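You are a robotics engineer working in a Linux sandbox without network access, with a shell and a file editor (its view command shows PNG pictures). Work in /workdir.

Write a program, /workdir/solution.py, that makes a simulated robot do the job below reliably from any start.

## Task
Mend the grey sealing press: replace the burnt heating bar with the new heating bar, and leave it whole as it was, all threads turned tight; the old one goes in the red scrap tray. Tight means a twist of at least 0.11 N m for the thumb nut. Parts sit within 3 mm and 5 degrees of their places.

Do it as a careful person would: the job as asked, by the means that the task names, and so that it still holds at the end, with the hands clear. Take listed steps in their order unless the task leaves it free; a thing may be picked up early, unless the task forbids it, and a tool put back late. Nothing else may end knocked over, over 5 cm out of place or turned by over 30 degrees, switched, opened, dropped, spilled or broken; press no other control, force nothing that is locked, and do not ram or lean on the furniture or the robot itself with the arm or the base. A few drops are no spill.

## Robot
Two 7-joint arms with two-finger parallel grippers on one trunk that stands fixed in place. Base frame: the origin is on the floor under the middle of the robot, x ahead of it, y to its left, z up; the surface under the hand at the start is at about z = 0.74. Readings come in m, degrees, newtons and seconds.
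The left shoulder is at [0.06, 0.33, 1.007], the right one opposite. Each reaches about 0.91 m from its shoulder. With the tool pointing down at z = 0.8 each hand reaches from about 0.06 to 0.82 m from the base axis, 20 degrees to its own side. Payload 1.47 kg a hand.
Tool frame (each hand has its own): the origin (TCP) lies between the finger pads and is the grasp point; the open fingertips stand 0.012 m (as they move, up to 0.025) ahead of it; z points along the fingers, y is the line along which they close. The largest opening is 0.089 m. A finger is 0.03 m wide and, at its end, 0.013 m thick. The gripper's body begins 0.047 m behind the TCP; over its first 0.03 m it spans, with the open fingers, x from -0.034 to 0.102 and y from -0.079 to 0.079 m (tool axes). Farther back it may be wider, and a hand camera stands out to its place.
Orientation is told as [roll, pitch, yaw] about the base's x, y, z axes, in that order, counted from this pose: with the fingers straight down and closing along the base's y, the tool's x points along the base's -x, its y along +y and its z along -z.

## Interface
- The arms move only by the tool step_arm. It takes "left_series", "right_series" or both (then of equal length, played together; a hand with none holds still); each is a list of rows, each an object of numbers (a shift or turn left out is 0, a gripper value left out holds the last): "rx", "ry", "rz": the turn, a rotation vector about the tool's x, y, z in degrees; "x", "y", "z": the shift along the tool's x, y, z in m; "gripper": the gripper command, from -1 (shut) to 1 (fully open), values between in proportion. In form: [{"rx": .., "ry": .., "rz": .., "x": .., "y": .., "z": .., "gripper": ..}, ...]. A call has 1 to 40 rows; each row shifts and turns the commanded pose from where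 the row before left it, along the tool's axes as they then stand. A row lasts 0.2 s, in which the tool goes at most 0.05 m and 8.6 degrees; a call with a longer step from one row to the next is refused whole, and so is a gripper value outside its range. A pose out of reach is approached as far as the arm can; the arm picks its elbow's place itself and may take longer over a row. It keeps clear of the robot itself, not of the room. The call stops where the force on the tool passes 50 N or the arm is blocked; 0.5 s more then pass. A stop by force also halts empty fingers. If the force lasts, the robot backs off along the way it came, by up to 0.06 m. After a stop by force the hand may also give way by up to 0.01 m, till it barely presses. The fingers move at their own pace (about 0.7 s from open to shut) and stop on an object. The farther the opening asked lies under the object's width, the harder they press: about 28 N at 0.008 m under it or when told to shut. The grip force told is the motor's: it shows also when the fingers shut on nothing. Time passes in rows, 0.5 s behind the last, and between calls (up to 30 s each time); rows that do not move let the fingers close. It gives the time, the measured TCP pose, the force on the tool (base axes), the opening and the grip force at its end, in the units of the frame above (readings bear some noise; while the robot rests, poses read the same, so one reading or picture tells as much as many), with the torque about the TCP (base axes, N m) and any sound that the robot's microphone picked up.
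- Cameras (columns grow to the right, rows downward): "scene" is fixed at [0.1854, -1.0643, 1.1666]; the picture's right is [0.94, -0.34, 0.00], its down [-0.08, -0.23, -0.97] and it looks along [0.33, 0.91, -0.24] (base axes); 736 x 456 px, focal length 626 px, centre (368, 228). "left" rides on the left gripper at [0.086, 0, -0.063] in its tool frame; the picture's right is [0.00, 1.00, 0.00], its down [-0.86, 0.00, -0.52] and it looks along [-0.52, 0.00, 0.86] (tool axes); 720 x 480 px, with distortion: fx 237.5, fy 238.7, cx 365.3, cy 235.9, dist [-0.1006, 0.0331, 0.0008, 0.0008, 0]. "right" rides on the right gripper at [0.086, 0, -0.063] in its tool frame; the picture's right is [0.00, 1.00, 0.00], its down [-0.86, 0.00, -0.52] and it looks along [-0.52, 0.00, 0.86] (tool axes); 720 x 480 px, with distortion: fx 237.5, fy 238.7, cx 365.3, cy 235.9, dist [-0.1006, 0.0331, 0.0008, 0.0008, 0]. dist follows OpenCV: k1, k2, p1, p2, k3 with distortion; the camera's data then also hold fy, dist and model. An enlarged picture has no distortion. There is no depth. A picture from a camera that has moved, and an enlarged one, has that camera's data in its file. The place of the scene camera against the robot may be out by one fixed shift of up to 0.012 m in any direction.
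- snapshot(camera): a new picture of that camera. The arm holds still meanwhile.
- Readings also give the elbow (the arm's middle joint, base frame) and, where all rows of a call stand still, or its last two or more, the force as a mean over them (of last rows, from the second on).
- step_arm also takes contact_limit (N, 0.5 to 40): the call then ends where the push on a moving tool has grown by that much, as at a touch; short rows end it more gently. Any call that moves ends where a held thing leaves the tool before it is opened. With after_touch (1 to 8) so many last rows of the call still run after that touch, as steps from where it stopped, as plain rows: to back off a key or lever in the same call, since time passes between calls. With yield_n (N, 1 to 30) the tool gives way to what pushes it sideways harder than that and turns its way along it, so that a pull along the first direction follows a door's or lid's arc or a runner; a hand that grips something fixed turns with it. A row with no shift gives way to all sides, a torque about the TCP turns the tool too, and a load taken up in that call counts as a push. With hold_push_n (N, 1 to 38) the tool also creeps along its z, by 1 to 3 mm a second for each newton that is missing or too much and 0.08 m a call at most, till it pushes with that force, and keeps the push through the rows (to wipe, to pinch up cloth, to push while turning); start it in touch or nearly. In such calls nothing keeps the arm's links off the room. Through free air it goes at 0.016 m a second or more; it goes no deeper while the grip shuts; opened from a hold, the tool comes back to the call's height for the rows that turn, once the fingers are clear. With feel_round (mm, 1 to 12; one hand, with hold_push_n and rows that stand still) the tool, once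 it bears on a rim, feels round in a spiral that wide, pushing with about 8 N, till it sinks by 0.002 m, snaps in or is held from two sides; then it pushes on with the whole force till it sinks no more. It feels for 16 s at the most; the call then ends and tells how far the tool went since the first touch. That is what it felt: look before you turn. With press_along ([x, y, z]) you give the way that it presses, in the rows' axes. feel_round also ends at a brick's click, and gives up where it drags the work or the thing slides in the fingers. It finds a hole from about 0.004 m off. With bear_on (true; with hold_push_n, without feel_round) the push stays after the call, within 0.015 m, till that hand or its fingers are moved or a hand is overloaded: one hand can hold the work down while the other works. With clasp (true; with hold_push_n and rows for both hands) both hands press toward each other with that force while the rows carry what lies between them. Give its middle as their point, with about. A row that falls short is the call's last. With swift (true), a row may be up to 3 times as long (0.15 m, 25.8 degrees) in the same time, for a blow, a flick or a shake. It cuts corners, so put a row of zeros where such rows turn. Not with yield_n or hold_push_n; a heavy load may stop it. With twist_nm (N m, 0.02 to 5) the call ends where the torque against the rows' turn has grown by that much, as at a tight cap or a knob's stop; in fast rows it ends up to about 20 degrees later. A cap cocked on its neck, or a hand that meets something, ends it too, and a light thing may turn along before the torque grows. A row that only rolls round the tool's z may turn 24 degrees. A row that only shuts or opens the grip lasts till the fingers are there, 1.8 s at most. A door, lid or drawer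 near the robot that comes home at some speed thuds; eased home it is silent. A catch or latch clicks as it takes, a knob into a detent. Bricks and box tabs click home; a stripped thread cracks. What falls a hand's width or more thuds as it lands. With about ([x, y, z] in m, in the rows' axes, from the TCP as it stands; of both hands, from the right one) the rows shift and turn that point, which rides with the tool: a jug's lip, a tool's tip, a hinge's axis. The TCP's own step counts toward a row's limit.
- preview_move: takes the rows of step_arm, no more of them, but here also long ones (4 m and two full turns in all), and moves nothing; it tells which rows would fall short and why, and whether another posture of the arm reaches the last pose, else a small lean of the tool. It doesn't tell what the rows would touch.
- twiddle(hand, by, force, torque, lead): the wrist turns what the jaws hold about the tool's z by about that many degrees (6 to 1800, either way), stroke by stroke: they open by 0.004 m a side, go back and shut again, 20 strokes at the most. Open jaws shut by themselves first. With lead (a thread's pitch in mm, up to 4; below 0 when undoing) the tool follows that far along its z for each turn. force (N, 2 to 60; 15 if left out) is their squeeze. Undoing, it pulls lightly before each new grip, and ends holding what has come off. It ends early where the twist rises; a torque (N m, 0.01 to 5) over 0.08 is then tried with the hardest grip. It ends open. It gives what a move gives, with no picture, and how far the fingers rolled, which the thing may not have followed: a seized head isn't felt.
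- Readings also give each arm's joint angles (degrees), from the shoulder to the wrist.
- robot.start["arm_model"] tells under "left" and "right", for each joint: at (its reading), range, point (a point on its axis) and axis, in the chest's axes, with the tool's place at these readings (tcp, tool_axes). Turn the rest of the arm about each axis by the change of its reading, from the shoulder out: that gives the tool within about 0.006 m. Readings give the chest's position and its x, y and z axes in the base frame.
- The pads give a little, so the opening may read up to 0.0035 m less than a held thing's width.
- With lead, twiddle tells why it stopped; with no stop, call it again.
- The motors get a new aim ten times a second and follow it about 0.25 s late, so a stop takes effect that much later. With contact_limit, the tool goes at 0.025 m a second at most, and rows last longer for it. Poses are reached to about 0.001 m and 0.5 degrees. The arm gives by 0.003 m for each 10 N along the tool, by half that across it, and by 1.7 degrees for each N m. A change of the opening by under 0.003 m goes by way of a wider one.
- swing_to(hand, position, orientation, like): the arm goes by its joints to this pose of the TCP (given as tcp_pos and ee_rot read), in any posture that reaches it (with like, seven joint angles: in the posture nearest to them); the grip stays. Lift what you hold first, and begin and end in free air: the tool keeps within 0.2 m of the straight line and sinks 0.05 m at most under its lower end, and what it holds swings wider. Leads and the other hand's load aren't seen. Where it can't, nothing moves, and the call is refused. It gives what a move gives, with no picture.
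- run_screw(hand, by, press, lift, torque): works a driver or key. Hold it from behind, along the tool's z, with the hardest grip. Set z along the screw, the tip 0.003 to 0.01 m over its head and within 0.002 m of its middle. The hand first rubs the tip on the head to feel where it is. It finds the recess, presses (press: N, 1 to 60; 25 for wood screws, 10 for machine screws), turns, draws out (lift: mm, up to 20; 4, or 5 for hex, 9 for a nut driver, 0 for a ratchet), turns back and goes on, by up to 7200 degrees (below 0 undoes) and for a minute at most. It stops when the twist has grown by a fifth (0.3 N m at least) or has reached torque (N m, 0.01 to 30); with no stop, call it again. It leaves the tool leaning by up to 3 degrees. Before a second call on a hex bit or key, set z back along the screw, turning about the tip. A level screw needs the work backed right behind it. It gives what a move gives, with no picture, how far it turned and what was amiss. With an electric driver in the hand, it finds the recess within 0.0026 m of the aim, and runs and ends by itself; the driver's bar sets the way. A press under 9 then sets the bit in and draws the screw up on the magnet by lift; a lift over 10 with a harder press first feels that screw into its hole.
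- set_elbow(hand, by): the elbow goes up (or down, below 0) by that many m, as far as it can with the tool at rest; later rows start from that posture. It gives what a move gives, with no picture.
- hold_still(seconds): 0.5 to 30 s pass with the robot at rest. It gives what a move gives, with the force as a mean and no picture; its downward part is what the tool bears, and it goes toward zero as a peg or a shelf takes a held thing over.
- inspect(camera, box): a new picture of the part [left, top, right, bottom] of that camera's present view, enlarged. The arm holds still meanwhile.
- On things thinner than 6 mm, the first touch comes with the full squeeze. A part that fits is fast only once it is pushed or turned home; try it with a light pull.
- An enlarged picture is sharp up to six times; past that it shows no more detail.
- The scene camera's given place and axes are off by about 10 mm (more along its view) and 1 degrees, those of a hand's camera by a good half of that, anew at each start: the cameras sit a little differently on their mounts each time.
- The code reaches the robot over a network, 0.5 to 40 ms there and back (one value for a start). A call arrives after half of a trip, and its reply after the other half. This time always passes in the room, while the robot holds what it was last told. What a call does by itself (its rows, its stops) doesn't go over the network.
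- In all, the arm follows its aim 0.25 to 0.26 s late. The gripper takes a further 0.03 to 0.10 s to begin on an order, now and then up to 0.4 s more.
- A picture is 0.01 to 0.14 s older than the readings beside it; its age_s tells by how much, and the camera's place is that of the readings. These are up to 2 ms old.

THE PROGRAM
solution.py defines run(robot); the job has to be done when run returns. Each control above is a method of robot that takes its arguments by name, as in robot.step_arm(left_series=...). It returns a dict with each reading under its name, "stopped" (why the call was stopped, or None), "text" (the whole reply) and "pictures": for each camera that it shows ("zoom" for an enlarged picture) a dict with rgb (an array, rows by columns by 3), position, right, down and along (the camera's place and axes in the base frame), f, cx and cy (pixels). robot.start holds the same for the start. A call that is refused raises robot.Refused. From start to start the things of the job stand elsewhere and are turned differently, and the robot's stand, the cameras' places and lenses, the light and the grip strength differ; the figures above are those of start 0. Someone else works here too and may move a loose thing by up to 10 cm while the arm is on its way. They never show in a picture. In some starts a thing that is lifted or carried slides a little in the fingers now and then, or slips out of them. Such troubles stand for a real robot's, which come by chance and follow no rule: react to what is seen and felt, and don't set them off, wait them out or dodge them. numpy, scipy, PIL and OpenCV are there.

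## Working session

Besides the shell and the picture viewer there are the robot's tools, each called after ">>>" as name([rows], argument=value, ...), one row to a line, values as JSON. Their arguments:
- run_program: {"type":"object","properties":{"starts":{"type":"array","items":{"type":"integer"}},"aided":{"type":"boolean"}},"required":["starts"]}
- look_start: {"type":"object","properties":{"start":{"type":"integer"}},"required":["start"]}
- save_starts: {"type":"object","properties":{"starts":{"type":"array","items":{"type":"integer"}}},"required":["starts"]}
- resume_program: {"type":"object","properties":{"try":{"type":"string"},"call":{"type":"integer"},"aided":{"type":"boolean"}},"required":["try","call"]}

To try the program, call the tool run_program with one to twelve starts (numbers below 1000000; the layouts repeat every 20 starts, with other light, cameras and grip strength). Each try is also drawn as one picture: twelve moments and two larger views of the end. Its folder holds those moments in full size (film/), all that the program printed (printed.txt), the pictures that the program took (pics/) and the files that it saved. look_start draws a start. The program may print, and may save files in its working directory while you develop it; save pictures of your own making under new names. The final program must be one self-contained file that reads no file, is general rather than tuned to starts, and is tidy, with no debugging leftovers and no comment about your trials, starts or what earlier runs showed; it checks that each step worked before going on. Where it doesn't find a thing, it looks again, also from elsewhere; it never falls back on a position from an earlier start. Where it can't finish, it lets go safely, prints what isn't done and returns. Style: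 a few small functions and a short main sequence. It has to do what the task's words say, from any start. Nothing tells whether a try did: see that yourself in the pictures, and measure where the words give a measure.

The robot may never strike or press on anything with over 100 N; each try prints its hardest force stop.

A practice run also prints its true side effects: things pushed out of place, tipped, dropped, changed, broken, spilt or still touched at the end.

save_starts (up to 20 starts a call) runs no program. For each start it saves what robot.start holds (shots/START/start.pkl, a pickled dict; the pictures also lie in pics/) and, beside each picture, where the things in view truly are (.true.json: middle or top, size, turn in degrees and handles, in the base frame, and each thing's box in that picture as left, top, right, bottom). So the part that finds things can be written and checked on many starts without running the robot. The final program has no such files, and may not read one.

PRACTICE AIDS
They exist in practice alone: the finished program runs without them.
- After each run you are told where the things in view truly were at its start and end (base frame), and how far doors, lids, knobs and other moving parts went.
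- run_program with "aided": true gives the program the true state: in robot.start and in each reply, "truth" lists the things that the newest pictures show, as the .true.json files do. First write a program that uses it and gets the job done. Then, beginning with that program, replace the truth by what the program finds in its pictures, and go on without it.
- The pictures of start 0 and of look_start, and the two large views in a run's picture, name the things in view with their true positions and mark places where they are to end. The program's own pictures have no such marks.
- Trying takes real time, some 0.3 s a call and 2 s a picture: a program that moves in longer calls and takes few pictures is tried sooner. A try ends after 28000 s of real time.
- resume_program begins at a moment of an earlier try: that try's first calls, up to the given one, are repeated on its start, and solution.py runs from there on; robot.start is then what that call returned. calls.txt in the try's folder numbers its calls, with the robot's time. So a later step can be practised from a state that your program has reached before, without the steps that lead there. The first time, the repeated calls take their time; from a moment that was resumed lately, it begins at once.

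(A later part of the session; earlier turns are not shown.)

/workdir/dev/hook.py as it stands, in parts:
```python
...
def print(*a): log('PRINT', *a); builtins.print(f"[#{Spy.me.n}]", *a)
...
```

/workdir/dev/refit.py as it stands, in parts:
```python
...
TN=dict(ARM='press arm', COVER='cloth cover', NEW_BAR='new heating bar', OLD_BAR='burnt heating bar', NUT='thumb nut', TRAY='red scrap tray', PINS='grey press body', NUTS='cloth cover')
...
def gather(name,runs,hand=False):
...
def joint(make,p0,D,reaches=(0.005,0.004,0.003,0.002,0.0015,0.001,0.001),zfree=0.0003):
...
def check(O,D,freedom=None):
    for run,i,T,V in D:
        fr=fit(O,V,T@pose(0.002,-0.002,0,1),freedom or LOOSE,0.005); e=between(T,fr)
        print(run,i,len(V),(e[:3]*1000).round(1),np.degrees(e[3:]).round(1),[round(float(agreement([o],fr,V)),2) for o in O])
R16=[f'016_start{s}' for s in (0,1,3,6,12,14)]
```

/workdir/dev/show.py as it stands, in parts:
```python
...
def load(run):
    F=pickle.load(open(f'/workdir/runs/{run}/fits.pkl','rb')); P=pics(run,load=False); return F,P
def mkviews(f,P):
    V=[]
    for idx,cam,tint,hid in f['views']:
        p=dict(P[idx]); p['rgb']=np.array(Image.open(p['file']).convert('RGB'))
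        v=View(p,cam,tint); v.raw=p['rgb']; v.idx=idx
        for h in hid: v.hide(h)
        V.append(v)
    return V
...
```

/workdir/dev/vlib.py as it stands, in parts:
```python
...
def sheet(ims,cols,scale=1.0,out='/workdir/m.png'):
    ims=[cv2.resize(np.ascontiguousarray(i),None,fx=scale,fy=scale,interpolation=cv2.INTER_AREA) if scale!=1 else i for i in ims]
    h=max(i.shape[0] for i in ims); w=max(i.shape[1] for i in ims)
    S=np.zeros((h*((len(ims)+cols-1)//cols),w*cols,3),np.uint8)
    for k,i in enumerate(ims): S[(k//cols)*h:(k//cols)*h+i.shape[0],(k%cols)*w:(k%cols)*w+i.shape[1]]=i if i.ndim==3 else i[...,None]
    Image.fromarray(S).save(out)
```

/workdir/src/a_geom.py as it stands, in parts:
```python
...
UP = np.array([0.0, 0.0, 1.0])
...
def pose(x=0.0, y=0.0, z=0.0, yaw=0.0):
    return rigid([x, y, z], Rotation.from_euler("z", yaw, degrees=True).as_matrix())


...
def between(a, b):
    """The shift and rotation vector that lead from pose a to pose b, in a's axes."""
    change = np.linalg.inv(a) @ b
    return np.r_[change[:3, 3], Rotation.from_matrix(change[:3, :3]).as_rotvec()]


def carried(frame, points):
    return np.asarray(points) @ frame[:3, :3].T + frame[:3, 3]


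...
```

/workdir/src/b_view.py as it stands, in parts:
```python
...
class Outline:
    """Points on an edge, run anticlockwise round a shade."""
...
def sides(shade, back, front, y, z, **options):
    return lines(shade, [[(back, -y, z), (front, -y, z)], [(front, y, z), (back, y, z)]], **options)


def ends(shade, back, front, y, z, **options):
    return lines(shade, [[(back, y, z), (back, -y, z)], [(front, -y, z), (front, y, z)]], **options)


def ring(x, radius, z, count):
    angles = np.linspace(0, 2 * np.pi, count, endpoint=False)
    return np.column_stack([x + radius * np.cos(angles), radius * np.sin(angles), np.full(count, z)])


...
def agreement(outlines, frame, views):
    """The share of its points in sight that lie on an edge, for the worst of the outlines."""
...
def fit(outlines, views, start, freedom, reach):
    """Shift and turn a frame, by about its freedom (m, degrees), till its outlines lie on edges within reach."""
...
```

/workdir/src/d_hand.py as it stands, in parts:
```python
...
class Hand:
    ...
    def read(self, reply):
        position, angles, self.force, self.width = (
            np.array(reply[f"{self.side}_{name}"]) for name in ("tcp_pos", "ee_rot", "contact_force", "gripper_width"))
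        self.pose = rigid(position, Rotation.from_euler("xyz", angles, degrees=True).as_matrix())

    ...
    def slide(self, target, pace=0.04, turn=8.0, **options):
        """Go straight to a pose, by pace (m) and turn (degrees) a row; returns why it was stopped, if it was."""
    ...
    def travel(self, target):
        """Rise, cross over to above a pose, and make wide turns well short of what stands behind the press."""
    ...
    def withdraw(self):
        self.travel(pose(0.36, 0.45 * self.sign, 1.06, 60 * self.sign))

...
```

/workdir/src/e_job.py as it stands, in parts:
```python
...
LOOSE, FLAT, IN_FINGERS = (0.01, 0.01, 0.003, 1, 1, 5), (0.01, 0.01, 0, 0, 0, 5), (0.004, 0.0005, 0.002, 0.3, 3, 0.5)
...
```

```bash
cd /workdir/dev && cat > r3.py <<'EOF'
from refit import *
D=gather('TRAY',R16); print(len(D))
mk=lambda p:[sides("red",-0.105,0.105,p[0],p[1],wall=p[2]),ends("red",-p[3],p[3],0.028,p[1],wall=p[2])]
p,Ts=joint(mk,[0.041,0.022,0.018,0.121],D,reaches=(0.003,0.002,0.0015,0.001,0.001)); check(mk(p),D,FLAT)
mk=lambda p:[sides("red",-0.105,0.105,p[0],0.021,wall=p[1]),ends("red",-p[0]-0.08,p[0]+0.08,0.028,0.021,wall=p[1])]
p,Ts=joint(mk,[0.041,0.018],D,reaches=(0.003,0.002,0.0015,0.001,0.001)); check(mk(p),D,FLAT)
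for name in ('ARM','COVER','NUT','NEW_BAR','OLD_BAR'):
  for run in R16:
    F,P=load(run)
    for i,f in enumerate(F):
        if f['name']==name and f['freedom'][2]==0.002:
            V=mkviews(f,P); sh=globals()[name]; fr=fit(sh.outlines,V,f['start'],IN_FINGERS,0.005)
            t=[t for t in f['truth'] if t['name']==TN[name]]; t=min(t,key=lambda t:np.linalg.norm(np.array(t['centre'][:2])-fr[:2,3]))
            c=carried(fr,[0.015 if name=='ARM' else 0,0,sh.extent[3]/2])
            print(name,run,i,((c-t['centre'])*1000).round(1),Rotation.from_matrix(fr[:3,:3]).as_euler('xyz',degrees=True).round(1),t['yaw'],t['tilt'],round(agreement(sh.outlines,fr,V),2))
EOF
python r3.py
```

```text
1
params [ 42.55  21.15  14.63 122.26] median |r| 0.027 inl 1.0
016_start12 18 2 [0. 0. 0.] [0.  0.  0.2] [0.96, 1.0]
params [42.34 15.91] median |r| 0.027 inl 1.0
016_start12 18 2 [-0.1 -0.3  0. ] [-0.   0.   0.2] [0.98, 1.0]
ARM 016_start0 5 [ 0.7 -0.5 13.5] [  0.2  -3.3 171. ] -9.0 3 0.9
ARM 016_start0 6 [-0.3 -0.2 10.4] [  0.2  -0.9 171.1] -9.0 4 0.97
ARM 016_start0 7 [-0.3  0.   7.5] [ -0.2  -0.7 171.1] -9.0 3 1.0
ARM 016_start0 10 [-0.  -0.9 16.8] [ -0.2  -4.  170.7] -9.0 4 0.83
ARM 016_start0 11 [-0.  -0.  14.6] [  0.1  -0.7 170.5] -9.0 6 0.83
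ARM 016_start1 5 [ 0.4  0.1 17.6] [ -0.1  -3.8 175.1] -5.0 5 0.79
ARM 016_start1 6 [-1.3 -0.  15.9] [ -0.1  -0.2 175.2] -5.0 8 0.89
ARM 016_start1 7 [-0.7 -0.2 13. ] [ -0.   -0.1 175.1] -5.0 7 0.93
ARM 016_start1 8 [-0.1 -0.1 10.9] [  0.   -0.9 175.1] -5.0 5 0.97
ARM 016_start1 9 [-0.3  0.1  7.4] [  0.1   0.1 175.1] -5.0 4 1.0
ARM 016_start3 5 [-0.3  0.4  0.7] [ -0.   -0.9 175.1] -5.0 1 1.0
ARM 016_start6 5 [ 0.4 -0.8 14.9] [  0.1  -2.8 174.6] -6.0 4 0.73
ARM 016_start6 6 [-1.1 -0.7 12.2] [  0.2  -0.6 175.5] -5.0 6 0.96
ARM 016_start6 7 [-0.9  0.2 10.2] [  0.    0.1 175.1] -5.0 6 1.0
ARM 016_start6 8 [-0.6 -0.6  8. ] [  0.1   0.1 174.8] -5.0 4 1.0
ARM 016_start6 9 [-0.1  0.   5. ] [  0.    0.  175.3] -5.0 3 1.0
ARM 016_start12 5 [-0.6 -0.   5.1] [ 0.  -1.9  6.7] -173.0 0 1.0
ARM 016_start14 5 [-0.2 -0.1 21.1] [  0.1  -6.8 176.1] -4.0 4 0.69
ARM 016_start14 6 [-1.2  0.7 18.9] [  0.1  -2.8 175.7] -4.0 6 0.79
ARM 016_start14 7 [-1.3 -0.2 16.6] [ -0.1  -1.4 176.2] -4.0 7 0.9
ARM 016_start14 8 [-1.1 -0.3 13.9] [  0.1  -0.7 175.9] -4.0 6 0.9
ARM 016_start14 9 [-1.7  0.5 11.7] [  0.1   0.2 176.1] -4.0 6 0.97
COVER 016_start12 15 [ 0.1  0.4 -0.1] [ 0.3 -2.4 82. ] -98.0 2 1.0
COVER 016_start12 27 [ 0.4  0.4 -0.6] [-0.1 -3.3 73. ] -107.0 3 1.0
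COVER 016_start12 31 [ 0.6  0.  -0.9] [ 0.3 -2.5 72.9] -107.0 2 1.0
COVER 016_start12 35 [ 0.3  0.2 -1. ] [ 0.  -3.1 73.2] -107.0 3 1.0
COVER 016_start12 39 [-0.1  0.3 -0.5] [ 0.1 -2.7 73. ] -107.0 2 1.0
NUT 016_start3 9 [ 0.5 -1.6 -1.1] [  0.    1.2 -80.9] -178.0 0 1.0
NUT 016_start3 12 [ 0.4  1.2 -1.4] [ 0.   0.  81.1] 168.0 0 1.0
NUT 016_start6 13 [ 0.8 -1.3 -0.5] [ -0.1  -1.1 -80.8] 86.0 0 1.0
NUT 016_start6 16 [ 0.4  1.1 -0.6] [ 0.2 -0.6 80.9] 64.0 0 1.0
NUT 016_start12 9 [ 0.5 -1.2 -1.8] [ -0.1  -0.6 -80.9] 38.0 0 1.0
NUT 016_start12 12 [-0.1  1.  -0.7] [-0.   1.1 81. ] 146.0 0 1.0
NEW_BAR 016_start12 23 [-0.2  0.5 -1.4] [-0.  -0.3 73.2] -107.0 1 1.0
OLD_BAR 016_start12 19 [-0.3  0.1 -0.5] [-0.1  0.1 -7.7] -8.0 0 1.0
```

```bash
cd /workdir && ls shots | head -30; python - <<'EOF'
import pickle,numpy as np
np.set_printoptions(precision=4,suppress=True)
s=pickle.load(open('/workdir/shots/6/start.pkl','rb'))
for side in ('left','right'):
    m=s['arm_model'][side]
    print(side, type(m), m.keys() if isinstance(m,dict) else '')
    for k,v in m.items():
        if isinstance(v,list) and isinstance(v[0],dict):
            for j in v: print('  ',j)
        else: print('  ',k,v)
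print({k:v for k,v in s.items() if k not in('pictures','arm_model','text','truth')})
EOF
grep -h 'out of reach, appro' runs/*/log.txt | cut -c1-330 | awk 'NR%3==1' | head -30
```

```text
0
1
10
11
12
13
14
15
16
17
18
19
2
3
4
5
6
7
8
9
left <class 'dict'> dict_keys(['at', 'range', 'point', 'axis', 'slides', 'tcp', 'tool_axes'])
   at [37.24, -23.17, -15.98, 124.64, -6.37, 77.81, -156.14]
   range [[-175.0, 175.0], [-116.0, 118.0], [-175.0, 175.0], [-3.0, 181.0], [-175.0, 175.0], [-95.0, 178.0], [-175.0, 175.0]]
   point [[0.06, 0.33, 0.0], [0.06, 0.33, 0.0], [-0.0318, 0.3998, 0.2694], [0.0139, 0.3832, 0.2892], [0.3385, 0.2492, 0.2922], [0.3385, 0.2492, 0.2922], [0.408, 0.2185, 0.1952]]
   axis [[0.0, 0.0, -1.0], [0.6051, 0.7962, 0.0], [0.3133, -0.2381, -0.9193], [0.3802, 0.9185, -0.1084], [-0.8941, 0.395, 0.2112], [0.4041, 0.9147, 0.0], [0.0, 0.0, 1.0]]
   slides [False, False, False, False, False, False, False]
   tcp [0.408, 0.2185, 0.0454]
   tool_axes [[-1.0, -0.0005, 0.0], [-0.0005, 1.0, 0.0], [0.0, 0.0, -1.0]]
right <class 'dict'> dict_keys(['at', 'range', 'point', 'axis', 'slides', 'tcp', 'tool_axes'])
   at [83.35, -18.44, -49.77, 115.36, -14.33, 77.19, -141.7]
   range [[-175.0, 175.0], [-116.0, 118.0], [-175.0, 175.0], [-3.0, 181.0], [-175.0, 175.0], [-95.0, 178.0], [-175.0, 175.0]]
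   point [[0.06, -0.33, 0.0], [0.06, -0.33, 0.0], [0.0493, -0.422, 0.278], [0.0928, -0.3947, 0.2887], [0.3798, -0.1924, 0.286], [0.3798, -0.1924, 0.286], [0.4394, -0.1453, 0.189]]
   axis [[0.0, 0.0, 1.0], [-0.9933, 0.1158, 0.0], [-0.0366, -0.3141, 0.9487], [-0.5576, 0.7942, 0.2414], [0.7651, 0.6046, -0.2217], [-0.62, 0.7846, 0.0], [0.0, 0.0001, -1.0]]
   slides [False, False, False, False, False, False, False]
   tcp [0.4394, -0.1453, 0.0392]
   tool_axes [[-1.0, -0.0003, 0.0], [-0.0003, 1.0, 0.0001], [0.0, 0.0001, -1.0]]
{'stopped': None, 'time_s': 0.0, 'left_tcp_pos': [0.4081, 0.2185, 1.0523], 'left_ee_rot': [0.0, 0.0, 0.0], 'left_contact_force': [0.2, 1.0, -0.5], 'left_torque': [-0.01, 0.02, 0.0], 'left_gripper_width': 0.0888, 'left_grip_force': 0.0, 'left_joint angles': [37.2, -23.2, -16.0, 124.6, -6.4, 77.8, -156.1], 'left_elbow': [0.0131, 0.3812, 1.2958], 'right_tcp_pos': [0.4394, -0.1451, 1.0464], 'right_ee_rot': [0.0, 0.0, 0.0], 'right_contact_force': [-0.5, 0.0, 0.2], 'right_torque': [0.0, 0.05, -0.03], 'right_gripper_width': 0.0891, 'right_grip_force': 0.2, 'right_joint angles': [83.4, -18.4, -49.8, 115.4, -14.3, 77.2, -141.7], 'right_elbow': [0.0956, -0.3967, 1.2961], 'chest position': [-0.0, 0.0003, 1.0069], 'chest axes': [[1.0, 0.0004, 0.0], [-0.0004, 1.0, 0.0], [0.0, 0.0, 1.0]]}
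  #77 t=70.5 r 4  p=[0.3935 0.2301 1.0561] r=[  0.   -0.1 100. ] F=[0.  0.2 0.2] w=0.0888  ['right hand out of reach, approached as far as the arm can: row 4 (row 4: the arm is stretched; short by 0.024 m and 0.0 degrees)']
  #388 t=541.5 r 2  p=[0.5398 0.0731 0.8997] r=[  0.1   0.  -93. ] F=[0.5 0.4 0.3] Tz=0.02 w=0.0884  ['right hand out of reach, approached as far as the arm can: row 2 (row 2: joint 1 at its end (1 is at the shoulder); short by 0.013 m and 0.0 degrees)']
  #397 t=548.8 r 1  p=[0.5417 0.0727 0.8997] r=[  0.2  -0.1 -93. ] F=[ 0.  -0.3  0.4] Tz=-0.02 w=0.0884  ['right hand out of reach, approached as far as the arm can: row 1 (row 1: joint 1 at its end (1 is at the shoulder); short by 0.012 m and 0.0 degrees)']
```

```bash
cd /workdir && ls runs/016_start6; sed -n 380,392p runs/016_start6/calls.txt | cut -c1-400; grep -l 'joint' runs/*/log.txt runs/*/printed.txt 2>/dev/null | head -20; grep -h -i 'joint' runs/00[3-9]*/printed.txt | cut -c1-200 | head -20
```

```text
calls.txt
film
film.png
fits.pkl
log.txt
pics
pics.pkl
printed.txt
solution.py
380 529.6 s step_arm
381 530.6 s hold_still
382 530.6 s inspect
383 532.3 s step_arm
384 533.3 s hold_still
385 533.3 s inspect
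386 537.1 s step_arm
387 540.6 s step_arm
388 541.5 s step_arm
389 543.0 s step_arm
390 543.7 s step_arm
391 544.4 s step_arm
392 545.1 s step_arm
runs/012_start3/log.txt
runs/012_start6/log.txt
runs/013_start3/log.txt
runs/013_start5/log.txt
runs/013_start6/log.txt
runs/016_start6/log.txt
runs/003_start3/printed.txt
left_joint angles: [37.1, -42.9, -26.7, 129.9, -17.8, 89.8, -163.0]
right_joint angles: [60.0, -33.0, -22.7, 120.8, -12.1, 90.1, -139.4]
left joints allow a turn about the tool's z of: [80.0, -360.0]
dict_keys(['stopped', 'text', 'time_s', 'left_tcp_pos', 'left_ee_rot', 'left_contact_force', 'left_torque', 'left_gripper_width', 'left_grip_force', 'left_joint angles', 'left_elbow', 'right_tcp_pos',
left_joint angles: [37.1, -42.7, -26.7, 129.8, -17.8, 89.7, -163.0]
right_joint angles: [73.2, 20.0, -23.1, 127.5, 13.2, 34.7, -49.6]
right joints allow a turn about the tool's z of: [260.0, -180.0]
```

```bash
cd /workdir && cat src/a_geom.py src/b_view.py src/c_parts.py src/d_hand.py > solution.py && cat >> solution.py <<'EOF'

def run(robot):
    f=open('log.txt','w')
    class Spy:
        start=robot.start
        def __getattr__(s,n):
            def call(**k):
                r=getattr(robot,n)(**k); s.last=r; return r
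            return call
    R=Spy()
    hands=[Hand(R,s) for s in ('left','right')]
    def show(tag,h):
        r=R.last; print(tag,h.side[0],r[h.side+'_tcp_pos'],round(r[h.side+'_ee_rot'][2]),r[h.side+'_joint angles'],r[h.side+'_elbow'],[l[60:170] for l in r['text'].split('\n') if 'out of reach' in l],file=f,flush=True)
    for h in hands: h.withdraw(); show('home',h)
    for h in hands[::-1]:
        for (x,y,w) in ((0.6,-0.07,90),(0.6,-0.07,270),(0.62,0.1,90)):
            t=pose(x,y*h.sign,0.9,w*h.sign)
            try: h.travel(pose(0.5,t[1,3],0.9,w*h.sign)); show('st',h)
            except Trouble as e: show('X',h)
            for xx in (0.54,0.58,0.62):
                h.slide(pose(xx,t[1,3],0.9,w*h.sign)); h.aim=h.pose; show('  ',h)
            if w==270:
                for by in (0.05,0.05,-0.1):
                    R.set_elbow(hand=h.side,by=by); h.read(R.last); show('elbow %s'%by,h)
                h.slide(pose(0.62,t[1,3],0.9,w*h.sign)); h.aim=h.pose; show('  ',h)
            h.travel(pose(0.38,0.1*h.sign,0.9,w*h.sign)); show('near',h)
            h.travel(pose(0.6,0.0*h.sign,0.9,w*h.sign)) ; show('far',h)
            h.withdraw(); show('home',h)
        for x,y in ((0.45,0.2),(0.6,0.2)):
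            try:
                R.swing_to(hand=h.side,position=[x,y*h.sign,1.06],orientation=[0,0,0],like=[15,20,0,90,0,70,-120]); h.read(R.last); h.aim=h.pose; show('swing',h)
            except robot.Refused as e: print('ref',e,file=f)
        h.withdraw(); show('home',h)
        for xx in (0.5,0.56,0.62):
            h.slide(pose(xx,-0.07*h.sign,0.9,90*h.sign)); h.aim=h.pose; show('  ',h)
        h.travel(pose(0.38,0.1*h.sign,0.9,90*h.sign)); show('near',h)
        for xx in (0.5,0.56,0.62):
            h.slide(pose(xx,-0.07*h.sign,0.9,90*h.sign)); h.aim=h.pose; show('  ',h)
        h.withdraw(); show('home',h)
EOF
```

```text
(no output)
```

>>> run_program(starts=[6], aided=true)

```text
start 6: the program ran to its end; ended at 179 s after 85 calls; force stops 0; side effects: none; picture: runs/017_start6/film.png
truly, at the start (base frame, m): grey press body middle [0.608, 0.064, 0.789], turned -93.0 degrees; new heating bar middle [0.493, 0.186, 0.756], turned -89.0 degrees; cloth cover middle [0.611, 0.044, 0.798], turned -93.0 degrees; press arm middle [0.612, 0.059, 0.827], turned -93.0 degrees; thumb nut middle [0.616, 0.16, 0.803], turned -93.0 degrees; thumb nut middle [0.606, -0.072, 0.803], turned -93.0 degrees; scrap tray top [0.486, -0.091, 0.744], turned -88.0 degrees; yellow sample cone middle [0.487, 0.415, 0.806], turned -90.0 degrees; red scrap tray middle [0.486, -0.091, 0.751], turned -88.0 degrees; card rest middle [0.493, 0.186, 0.746], turned -89.0 degrees; blue sample cone middle [0.563, 0.415, 0.806], turned -90.0 degrees; red sample cone middle [0.639, 0.415, 0.806], turned -90.0 degrees; cone carrier middle [0.601, 0.415, 0.782], turned -90.0 degrees; green sample cone middle [0.715, 0.415, 0.806], turned -90.0 degrees;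 green t-shirt middle [0.456, -0.485, 0.762]
truly, at the end (base frame, m): grey press body middle [0.608, 0.064, 0.789], turned -93.0 degrees; new heating bar middle [0.493, 0.186, 0.756], turned -89.0 degrees; cloth cover middle [0.611, 0.044, 0.798], turned -93.0 degrees; press arm middle [0.612, 0.059, 0.827], turned -93.0 degrees; thumb nut middle [0.616, 0.16, 0.803], turned -93.0 degrees; thumb nut middle [0.606, -0.072, 0.803], turned -93.0 degrees; scrap tray top [0.486, -0.091, 0.744], turned -88.0 degrees; yellow sample cone middle [0.487, 0.415, 0.806], turned -90.0 degrees; blue sample cone middle [0.563, 0.415, 0.806], turned -90.0 degrees; green t-shirt middle [0.456, -0.485, 0.762]; toothpick pot middle [0.476, 0.57, 0.769], turned -90.0 degrees; red sample cone middle [0.639, 0.415, 0.806], turned -90.0 degrees; cone carrier middle [0.601, 0.415, 0.782], turned -90.0 degrees; card rest middle [0.493, 0.186, 0.746], turned -89.0 degrees; red checked tea towel middle [0.693, -0.467, 0.759]
```

```bash
cd /workdir && cut -c1-220 runs/017_start6/log.txt | grep -v '^.* l \[' ; echo; cut -c1-220 runs/017_start6/log.txt | grep '^.* l \[' | head -40
```

```text
home r [0.3602, -0.4485, 1.0592] -60 [43.3, -48.5, -42.7, 127.9, -30.6, 91.4, -109.3] [-0.0559, -0.4875, 1.2317] []
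st r [0.4994, 0.0711, 0.8996] -90 [63.2, 29.7, -26.0, 91.1, 14.2, 62.3, -56.5] [0.1631, -0.1746, 1.2391] []
   r [0.5389, 0.0697, 0.8995] -90 [59.5, 36.2, -27.0, 81.6, 17.0, 66.3, -59.9] [0.1886, -0.1603, 1.2155] []
   r [0.5807, 0.0701, 0.9012] -90 [53.4, 43.7, -25.4, 68.5, 18.2, 71.5, -61.6] [0.2182, -0.1542, 1.1846] []
   r [0.6218, 0.0704, 0.8969] -90 [46.5, 53.8, -23.5, 51.0, 19.2, 78.3, -61.6] [0.2578, -0.1519, 1.1416] []
near r [0.3801, -0.102, 0.9018] -90 [65.3, -11.1, -29.2, 138.7, -6.7, 51.2, -49.5] [0.0793, -0.352, 1.3022] []
far r [0.5983, 0.0007, 0.9017] -90 [51.3, 38.5, -28.4, 77.9, 18.8, 68.5, -69.0] [0.2167, -0.1729, 1.2067] []
home r [0.3596, -0.4514, 1.0638] -60 [39.0, -45.2, -40.8, 127.1, -27.8, 90.5, -112.4] [-0.059, -0.4707, 1.2415] []
st r [0.499, 0.0702, 0.9005] 90 [43.7, 27.0, -1.6, 91.8, 0.6, 61.1, 132.0] [0.1936, -0.2087, 1.2431] []
   r [0.5393, 0.0706, 0.9009] 90 [41.4, 33.4, -2.0, 81.8, 1.1, 64.7, 129.1] [0.216, -0.1939, 1.2258] []
   r [0.5794, 0.0694, 0.8997] 90 [39.1, 41.1, -2.4, 69.2, 1.6, 70.0, 126.5] [0.2421, -0.1846, 1.1924] []
   r [0.6203, 0.0689, 0.9012] 90 [36.7, 51.5, -2.7, 51.3, 2.1, 77.6, 124.9] [0.2717, -0.1776, 1.1499] []
elbow 0.05 r [0.6202, 0.069, 0.9017] 90 [36.8, 51.4, -2.7, 51.4, 2.1, 77.5, 124.9] [0.2714, -0.1727, 1.1481] ['ow 1']
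elbow 0.05 r [0.6202, 0.069, 0.9017] 90 [36.8, 51.4, -2.7, 51.4, 2.1, 77.5, 124.9] [0.2714, -0.1727, 1.1481] ['ow 1']
elbow -0.1 r [0.621, 0.0691, 0.9009] 90 [60.5, 83.2, -106.9, 46.5, 96.7, 107.2, 104.2] [0.2471, -0.1051, 1.0578] []
   r [0.6207, 0.0707, 0.8999] 90 [61.3, 83.4, -106.7, 47.8, 96.6, 106.6, 103.7] [0.2429, -0.1007, 1.0559] []
near r [0.3805, -0.0997, 0.8987] 90 [111.1, 98.7, -116.2, 131.2, 79.3, 115.3, 69.8] [-0.0031, -0.04, 0.9859] []
far r [0.5983, 0.0005, 0.898] 90 [72.6, 86.3, -107.5, 73.7, 91.4, 108.0, 88.2] [0.1951, -0.0654, 1.0402] []
home r [0.3602, -0.4515, 1.0593] -60 [100.3, 43.8, -140.3, 128.3, 26.2, 88.3, -169.7] [0.0617, -0.1502, 1.247] []
st r [0.4994, -0.0987, 0.9022] -90 [98.2, 61.7, -94.7, 111.7, 61.8, 83.9, -103.1] [0.0733, -0.0705, 1.1529] []
   r [0.5393, -0.1002, 0.9005] -90 [89.7, 62.0, -91.0, 104.0, 62.6, 84.2, -103.1] [0.1128, -0.0733, 1.1461] []
   r [0.5805, -0.0996, 0.8982] -90 [80.5, 62.2, -86.3, 94.4, 62.4, 84.7, -101.7] [0.1575, -0.0826, 1.139] []
   r [0.6203, -0.0995, 0.9011] -90 [71.4, 63.6, -83.2, 83.6, 63.0, 86.7, -99.9] [0.1922, -0.0923, 1.131] []
near r [0.3777, -0.1026, 0.9023] -90 [125.1, 65.5, -107.3, 133.8, 60.8, 84.5, -101.1] [-0.05, -0.0895, 1.1418] []
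far r [0.6009, -0.0016, 0.9012] -90 [74.0, 65.9, -81.8, 74.3, 64.6, 89.2, -88.3] [0.1839, -0.0835, 1.1176] []
home r [0.3609, -0.4492, 1.0604] -60 [102.5, 42.9, -141.2, 128.2, 25.0, 87.8, -167.9] [0.0543, -0.1573, 1.2494] []
swing r [0.4498, -0.2, 1.0604] 0 [45.8, -14.5, -23.9, 115.3, -6.2, 78.3, -156.0] [0.0562, -0.3629, 1.3051] []
swing r [0.6001, -0.2003, 1.0602] 0 [-1.0, 16.5, 17.8, 81.6, -5.2, 82.9, -163.4] [0.1887, -0.3163, 1.2744] []
home r [0.3579, -0.449, 1.059] -60 [-22.6, -30.8, 0.5, 130.2, 0.5, 80.7, -142.1] [-0.0395, -0.287, 1.28] []
   r [0.5016, 0.0692, 0.9002] -90 [10.1, 33.8, 41.2, 90.6, -24.0, 64.6, -32.9] [0.2474, -0.2611, 1.2267] []
   r [0.5593, 0.0712, 0.8999] -90 [13.5, 42.9, 38.0, 75.0, -25.9, 70.6, -37.8] [0.2749, -0.2455, 1.1951] []
   r [0.6208, 0.0731, 0.9012] -90 [20.8, 56.1, 33.8, 49.3, -27.8, 80.8, -43.7] [0.3002, -0.2076, 1.1313] []
near r [0.3787, -0.1037, 0.9004] -90 [-12.6, -14.7, 46.8, 139.2, 13.3, 51.6, -65.1] [0.029, -0.2867, 1.2975] []
   r [0.5023, 0.0681, 0.9002] -90 [8.0, 35.2, 44.3, 89.9, -26.4, 66.1, -32.0] [0.2543, -0.2648, 1.2265] []
   r [0.5576, 0.0697, 0.8985] -90 [11.7, 43.7, 40.9, 75.4, -28.2, 71.2, -36.6] [0.2801, -0.2515, 1.19] []
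   r [0.6207, 0.0691, 0.8999] -90 [18.9, 55.8, 36.5, 51.1, -30.1, 80.5, -42.8] [0.3031, -0.2151, 1.1374] []
home r [0.3584, -0.4497, 1.0586] -60 [-29.9, -31.4, 6.2, 130.6, 3.3, 80.2, -144.9] [-0.0341, -0.2712, 1.2842] []

home l [0.3597, 0.4518, 1.0606] 60 [12.7, -34.8, -25.7, 129.2, -14.3, 82.9, -126.9] [-0.0593, 0.3815, 1.2754] []
st l [0.4988, -0.0692, 0.8989] 90 [35.6, 27.3, 8.2, 91.8, -4.1, 61.2, -45.1] [0.2019, 0.2174, 1.2403] []
   l [0.5385, -0.0695, 0.8982] 90 [34.1, 33.6, 7.6, 82.2, -4.4, 64.5, -47.7] [0.2281, 0.2089, 1.2233] []
   l [0.5825, -0.07, 0.9009] 90 [33.2, 41.7, 6.9, 68.4, -5.2, 70.1, -50.0] [0.2495, 0.1984, 1.1927] []
   l [0.6191, -0.0697, 0.9008] 90 [32.3, 51.2, 6.5, 52.2, -5.1, 77.0, -52.0] [0.2772, 0.1828, 1.1502] []
near l [0.379, 0.1006, 0.8993] 90 [26.4, -9.7, 9.1, 139.2, 2.0, 50.2, -56.0] [0.0566, 0.3243, 1.3026] []
far l [0.5995, -0.0006, 0.9007] 90 [27.7, 35.6, 5.2, 78.3, -3.2, 66.4, -56.8] [0.2452, 0.2275, 1.2131] []
home l [0.3592, 0.4484, 1.0591] 60 [3.7, -32.9, -19.0, 129.9, -10.2, 81.7, -131.0] [-0.0549, 0.3549, 1.2801] []
st l [0.5013, -0.0696, 0.9007] -90 [21.6, 29.8, 25.9, 90.7, -14.5, 62.9, 141.3] [0.2265, 0.2396, 1.236] []
   l [0.5396, -0.0704, 0.8994] -90 [20.9, 36.2, 26.2, 81.4, -16.6, 66.2, 139.3] [0.2488, 0.2321, 1.2168] []
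   l [0.5808, -0.0699, 0.9004] -90 [22.4, 43.4, 24.2, 68.8, -17.4, 71.2, 136.1] [0.267, 0.2222, 1.1885] []
   l [0.6204, -0.0707, 0.9008] -90 [25.2, 53.3, 22.1, 50.7, -18.0, 78.8, 132.5] [0.289, 0.1969, 1.1433] []
elbow 0.05 l [0.6198, -0.0718, 0.901] -90 [33.2, 51.7, 5.1, 51.2, -4.0, 77.4, 127.2] [0.2774, 0.1809, 1.145] ['w 1']
elbow 0.05 l [0.6204, -0.0705, 0.9008] -90 [33.1, 51.7, 5.1, 51.2, -4.2, 77.4, 127.2] [0.2763, 0.1843, 1.1459] ['w 1']
elbow -0.1 l [0.6202, -0.0707, 0.9008] -90 [11.0, 85.0, 111.2, 46.7, -101.0, 108.9, 146.9] [0.3373, 0.2264, 1.0526] []
   l [0.6196, -0.0696, 0.8999] -90 [10.3, 85.2, 111.1, 47.8, -100.7, 108.8, 147.5] [0.336, 0.2317, 1.0507] []
near l [0.3801, 0.1012, 0.9013] -90 [-50.4, 74.1, 108.5, 132.9, -66.3, 92.0, 175.4] [0.2761, 0.5145, 1.1035] []
far l [0.5985, 0.0016, 0.8964] -90 [-12.5, 71.9, 89.0, 75.0, -72.3, 93.7, 152.7] [0.3439, 0.3408, 1.0963] []
home l [0.3601, 0.4507, 1.0593] 60 [-76.5, 98.2, 148.0, 119.5, -60.8, 143.2, -66.4] [0.154, 0.6142, 1.0119] []
st l [0.4995, 0.0977, 0.8995] 90 [-35.8, 90.3, 110.6, 110.3, -83.0, 109.5, -14.4] [0.328, 0.4612, 1.0225] []
   l [0.5397, 0.0983, 0.8999] 90 [-32.8, 89.2, 109.6, 102.0, -84.9, 109.0, -19.7] [0.3334, 0.4506, 1.0268] []
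   l [0.5795, 0.0991, 0.8993] 90 [-29.0, 88.1, 108.7, 93.0, -86.9, 108.5, -25.2] [0.3391, 0.4278, 1.0325] []
   l [0.6199, 0.1012, 0.8998] 90 [-24.5, 86.8, 107.8, 82.6, -88.9, 107.9, -31.1] [0.3472, 0.4051, 1.0378] []
near l [0.3788, 0.1028, 0.8996] 90 [-42.5, 93.7, 114.3, 131.7, -76.4, 110.8, 1.0] [0.307, 0.4926, 1.0087] []
far l [0.5998, 0.0002, 0.9012] 90 [-10.1, 83.3, 104.2, 73.3, -87.9, 105.7, -25.6] [0.3518, 0.3306, 1.0548] []
home l [0.361, 0.4481, 1.059] 60 [-74.5, 99.1, 149.1, 119.5, -61.2, 144.7, -65.1] [0.1647, 0.6087, 1.0049] []
swing l [0.45, 0.2003, 1.0599] 0 [42.3, -14.3, -20.9, 115.6, -5.3, 77.8, -157.1] [0.0512, 0.3603, 1.3048] []
swing l [0.6003, 0.2006, 1.0599] 0 [-2.5, 16.4, 19.6, 81.9, -5.5, 82.6, -162.9] [0.1884, 0.3182, 1.2746] []
home l [0.3591, 0.4474, 1.0599] 60 [-23.3, -30.9, 1.5, 130.1, 0.7, 80.6, -141.9] [-0.0368, 0.2876, 1.2855] []
   l [0.4983, -0.0693, 0.8987] 90 [11.2, 33.3, 39.9, 90.8, -23.2, 64.7, -33.4] [0.2447, 0.2587, 1.2298] []
   l [0.5611, -0.0703, 0.9005] 90 [14.2, 42.6, 36.7, 74.9, -25.0, 70.4, -38.3] [0.2744, 0.2415, 1.193] []
   l [0.6186, -0.0698, 0.9018] 90 [20.5, 54.7, 32.9, 51.3, -26.9, 80.2, -44.2] [0.2981, 0.2123, 1.1404] []
near l [0.3798, 0.0981, 0.898] 90 [-12.1, -13.4, 46.9, 138.7, 12.6, 50.9, -64.0] [0.0347, 0.2852, 1.3004] []
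   l [0.5006, -0.0707, 0.9001] 90 [8.3, 34.8, 43.9, 90.3, -25.8, 65.2, -32.0] [0.2507, 0.2644, 1.2268] []
   l [0.5603, -0.0692, 0.8997] 90 [12.5, 43.8, 40.0, 74.5, -27.9, 71.7, -36.5] [0.279, 0.2468, 1.1914] []
   l [0.6204, -0.0703, 0.9003] 90 [18.8, 55.5, 36.2, 51.6, -29.5, 79.9, -43.0] [0.3022, 0.2175, 1.1373] []
home l [0.3621, 0.4488, 1.0618] 60 [-30.5, -30.4, 7.0, 129.3, 3.4, 81.0, -144.9] [-0.0276, 0.2728, 1.2875] []
```

```bash
cd /workdir/dev && cat > r4.py <<'EOF'
from refit import *
import refit
D=gather('NUT',R16); H=gather('NUT',R16,hand=True); print(len(D),len(H))
for k,(run,i,T,V) in enumerate(H): 
    F,P=load(run); t=[t for t in F[i]['truth'] if t['name']=='thumb nut']; t=min(t,key=lambda t:np.linalg.norm(np.array(t['centre'][:2])-T[:2,3])); print(t['foot_top_z'],t['centre'],F[i]['start'][:3,3])
mk=lambda p:[Outline("brass", ring(0, p[0], p[1], 32), np.cross(UP, ring(0, 1, 0, 32)), p[2], p[3])]
p,Ts=joint(mk,[0.0103,0.015,0.010,0.001],D+H*2,reaches=(0.002,0.0015,0.001,0.001,0.001)); check(mk(p),D); check(mk(p),H,IN_FINGERS)
sheet([v.raw for d in H for v in d[3]][:2]+[D[1][3][0].raw,D[0][3][0].raw],2,1)
EOF
python r4.py
```

```text
12 6
[0.76, 0.776] [0.584, -0.287, 0.768] [ 0.5843 -0.2878  0.7598]
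[0.758, 0.775] [0.521, -0.074, 0.767] [ 0.5213 -0.0736  0.7585]
[0.76, 0.776] [0.433, 0.074, 0.768] [0.4334 0.0742 0.7596]
[0.759, 0.775] [0.707, 0.136, 0.767] [0.7071 0.1361 0.7593]
[0.761, 0.778] [0.418, 0.149, 0.77] [0.4183 0.1494 0.7605]
[0.76, 0.776] [0.406, -0.153, 0.768] [ 0.4056 -0.1533  0.761 ]
params [10.62 14.82 10.16  0.71] median |r| 0.151 inl 0.91
016_start3 8 2 [ 0.1 -0.3 -0.5] [0.  0.4 1. ] [0.95]
016_start3 10 2 [ 0.8 -0.5 -0.1] [-0.1 -0.3  1. ] [0.88]
016_start3 11 2 [-0.   0.5  0.1] [ 0.  -0.2  1. ] [0.88]
016_start3 13 2 [-0.1  0.1 -0.8] [ 0.2 -0.3  1. ] [0.91]
016_start6 12 2 [-0.2  0.1 -1. ] [0.4 0.3 1. ] [0.94]
016_start6 14 2 [ 0.4 -0.6 -0.3] [-0.5 -0.4  1. ] [0.92]
016_start6 15 2 [ 0.1  0.2 -0.4] [ 0.1 -0.2  1. ] [0.95]
016_start6 17 2 [-0.2  0.4  0.5] [ 0.2 -0.4  1. ] [0.91]
016_start12 8 2 [-0.   0.2 -0.2] [0.  0.3 1. ] [0.94]
016_start12 10 2 [0.3 0.1 0.3] [-0.3 -0.6  1. ] [0.89]
016_start12 11 2 [0.1 0.3 0.3] [ 0.1 -0.1  1. ] [0.83]
016_start12 13 2 [ 0.4  0.3 -0. ] [ 0.1 -0.5  1. ] [0.91]
016_start3 9 1 [ 0.8 -0.2 -0.6] [-0.1  0.6  1. ] [1.0]
016_start3 12 1 [ 0.8 -0.5 -0.3] [-0.1 -1.   1. ] [1.0]
016_start6 13 1 [0.1 0.1 0.4] [-0.1 -0.9  1. ] [1.0]
016_start6 16 1 [ 0.8 -0.5 -0.6] [-0.1 -1.4  1. ] [1.0]
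016_start12 9 1 [ 0.7 -0.1 -0.4] [-0.1 -1.4  1. ] [1.0]
016_start12 12 1 [ 1.  -0.1 -1.1] [-0.1 -1.   1. ] [1.0]
```

View /workdir/m.png

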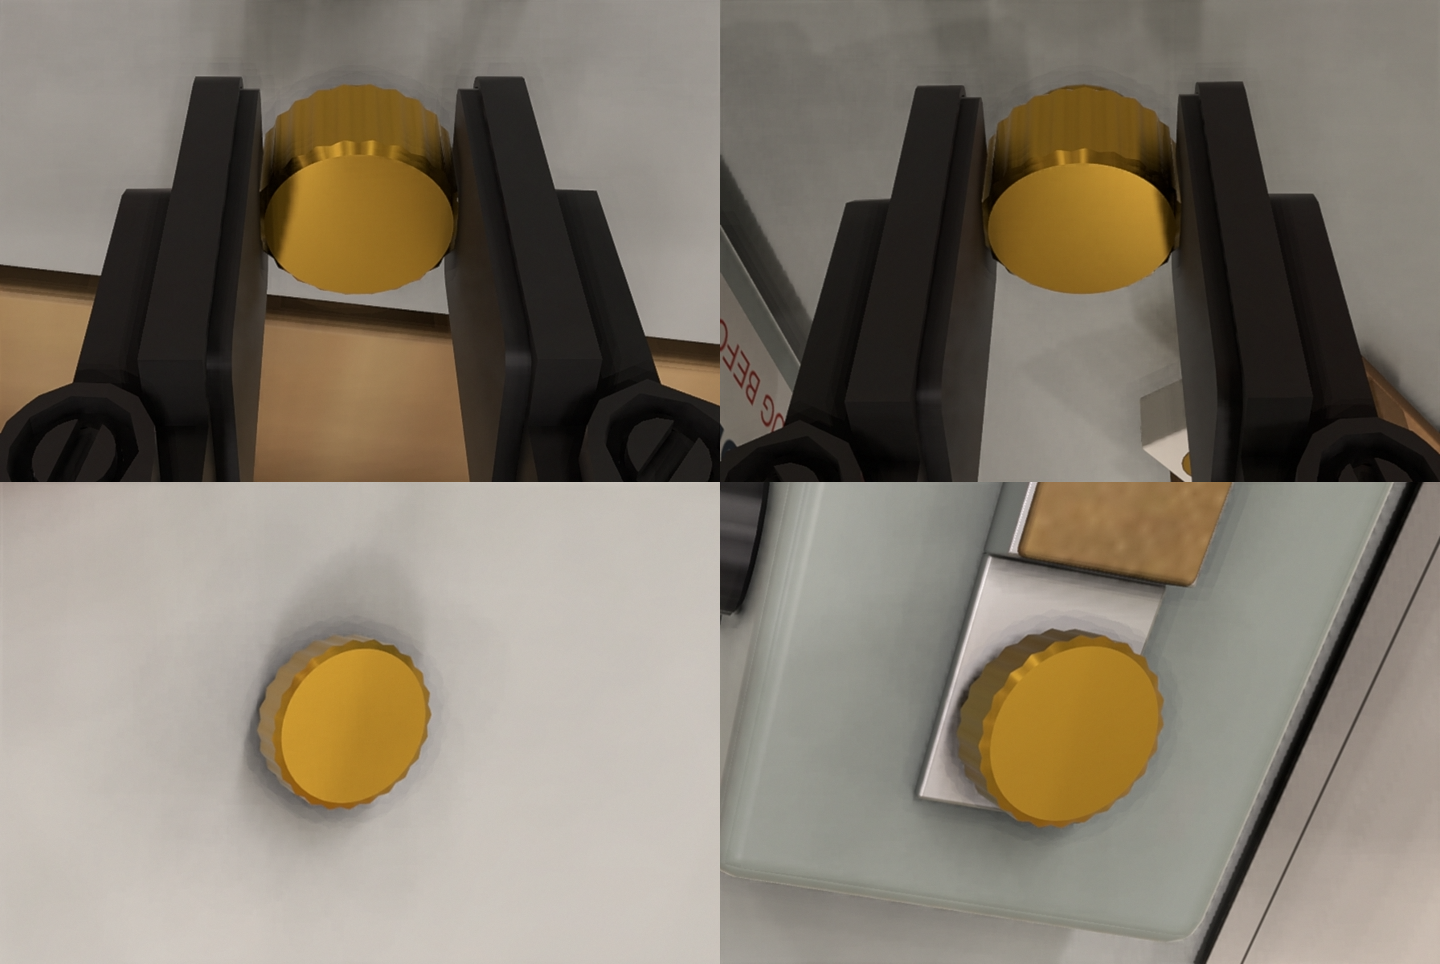

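```bash
cd /workdir/dev && cat > r4.py <<'EOF'
from refit import *
import refit
D=gather('NUT',R16); H=gather('NUT',R16,hand=True); print(len(D),len(H))
H2=[]
for k,(run,i,T,V) in enumerate(H): 
    F,P=load(run); t=[t for t in F[i]['truth'] if t['name']=='thumb nut']; t=min(t,key=lambda t:np.linalg.norm(np.array(t['centre'][:2])-T[:2,3]))
    T=T.copy(); T[2,3]=(t['centre'][2]+np.mean(t['foot_top_z']))/2-0.008; H2.append((run,i,T,V))
def stats(O,D,fr):
    E=np.array([between(T,fit(O,V,T@pose(0.001,0,0.001),fr,0.005))[:3] for _,_,T,V in D])*1000; return E.mean(0).round(2),E.std(0).round(2)
for p in ([10.62,14.82,10.16,0.71],[10.2,15,10.2,1],[10.3,15,10.5,1],[10.3,15,11,1],[10.5,15.2,11,0.8],[11.3,15.5,11.5,0],[11.3,15.5,12,0],[11.3,15.2,11.7,0],[11.2,15.3,11.8,0]):
    p=np.array(p)/1000
    O=[Outline("brass", ring(0, p[0], p[1], 32), np.cross(UP, ring(0, 1, 0, 32)), p[2], p[3])]
    print(p*1000,stats(O,D,LOOSE),stats(O,D,FLAT),stats(O,H2,IN_FINGERS),stats(O,H2,(0.004,0.0005,0.001,0.3,1,0.5)))
EOF
python r4.py | sed 's/array//g'
```

```text
12 6
[10.62 14.82 10.16  0.71] (([ 0.13,  0.08, -0.11]), ([0.3 , 0.35, 0.46])) (([0.02, 0.24, 1.  ]), ([0.31, 0.44, 0.  ])) (([ 0.12,  0.15, -0.24]), ([0.19, 0.23, 0.31])) (([-0.28,  0.15,  0.11]), ([0.32, 0.23, 0.29]))
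[10.2 15.  10.2  1. ] (([0.15, 0.11, 0.02]), ([0.29, 0.36, 0.46])) (([0.06, 0.22, 1.  ]), ([0.3 , 0.44, 0.  ])) (([-0.13,  0.17, -0.23]), ([0.2 , 0.24, 0.34])) (([-0.46,  0.17,  0.08]), ([0.3 , 0.23, 0.29]))
[10.3 15.  10.5  1. ] (([ 0.15,  0.08, -0.21]), ([0.3 , 0.34, 0.47])) (([0.02, 0.24, 1.  ]), ([0.31, 0.45, 0.  ])) (([ 0.73,  0.15, -1.04]), ([0.18, 0.24, 0.33])) (([ 0.27,  0.16, -0.56]), ([0.24, 0.21, 0.27]))
[10.3 15.  11.   1. ] (([ 0.16,  0.05, -0.14]), ([0.31, 0.32, 0.47])) (([0.03, 0.21, 1.  ]), ([0.31, 0.42, 0.  ])) (([ 1.41,  0.13, -1.61]), ([0.17, 0.23, 0.33])) (([ 0.94,  0.13, -1.04]), ([0.14, 0.19, 0.28]))
[10.5 15.2 11.   0.8] (([ 0.15,  0.05, -0.31]), ([0.31, 0.33, 0.47])) (([0.01, 0.23, 1.  ]), ([0.32, 0.45, 0.  ])) (([ 1.24,  0.13, -1.58]), ([0.22, 0.24, 0.28])) (([ 0.66,  0.15, -0.94]), ([0.2 , 0.19, 0.24]))
[11.3 15.5 11.5  0. ] (([ 0.16,  0.04, -0.42]), ([0.32, 0.31, 0.46])) (([0.01, 0.23, 1.  ]), ([0.34, 0.46, 0.  ])) (([ 1.2 ,  0.14, -1.47]), ([0.15, 0.24, 0.31])) (([ 0.59,  0.14, -0.85]), ([0.24, 0.19, 0.3 ]))
[11.3 15.5 12.   0. ] (([ 0.17,  0.01, -0.35]), ([0.32, 0.28, 0.45])) (([0.03, 0.18, 1.  ]), ([0.34, 0.41, 0.  ])) (([ 1.89,  0.11, -2.05]), ([0.14, 0.23, 0.35])) (([ 1.2 ,  0.11, -1.24]), ([0.17, 0.19, 0.27]))
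[11.3 15.2 11.7  0. ] (([ 0.16,  0.03, -0.1 ]), ([0.32, 0.3 , 0.46])) (([0.05, 0.18, 1.  ]), ([0.32, 0.4 , 0.  ])) (([ 1.58,  0.12, -1.48]), ([0.15, 0.25, 0.31])) (([ 1.01,  0.13, -0.88]), ([0.18, 0.21, 0.31]))
[11.2 15.3 11.8  0. ] (([0.16, 0.07, 0.06]), ([0.31, 0.34, 0.46])) (([0.05, 0.2 , 1.  ]), ([0.31, 0.42, 0.  ])) (([ 1.26,  0.12, -1.23]), ([0.16, 0.23, 0.35])) (([ 0.82,  0.13, -0.75]), ([0.21, 0.22, 0.28]))
```

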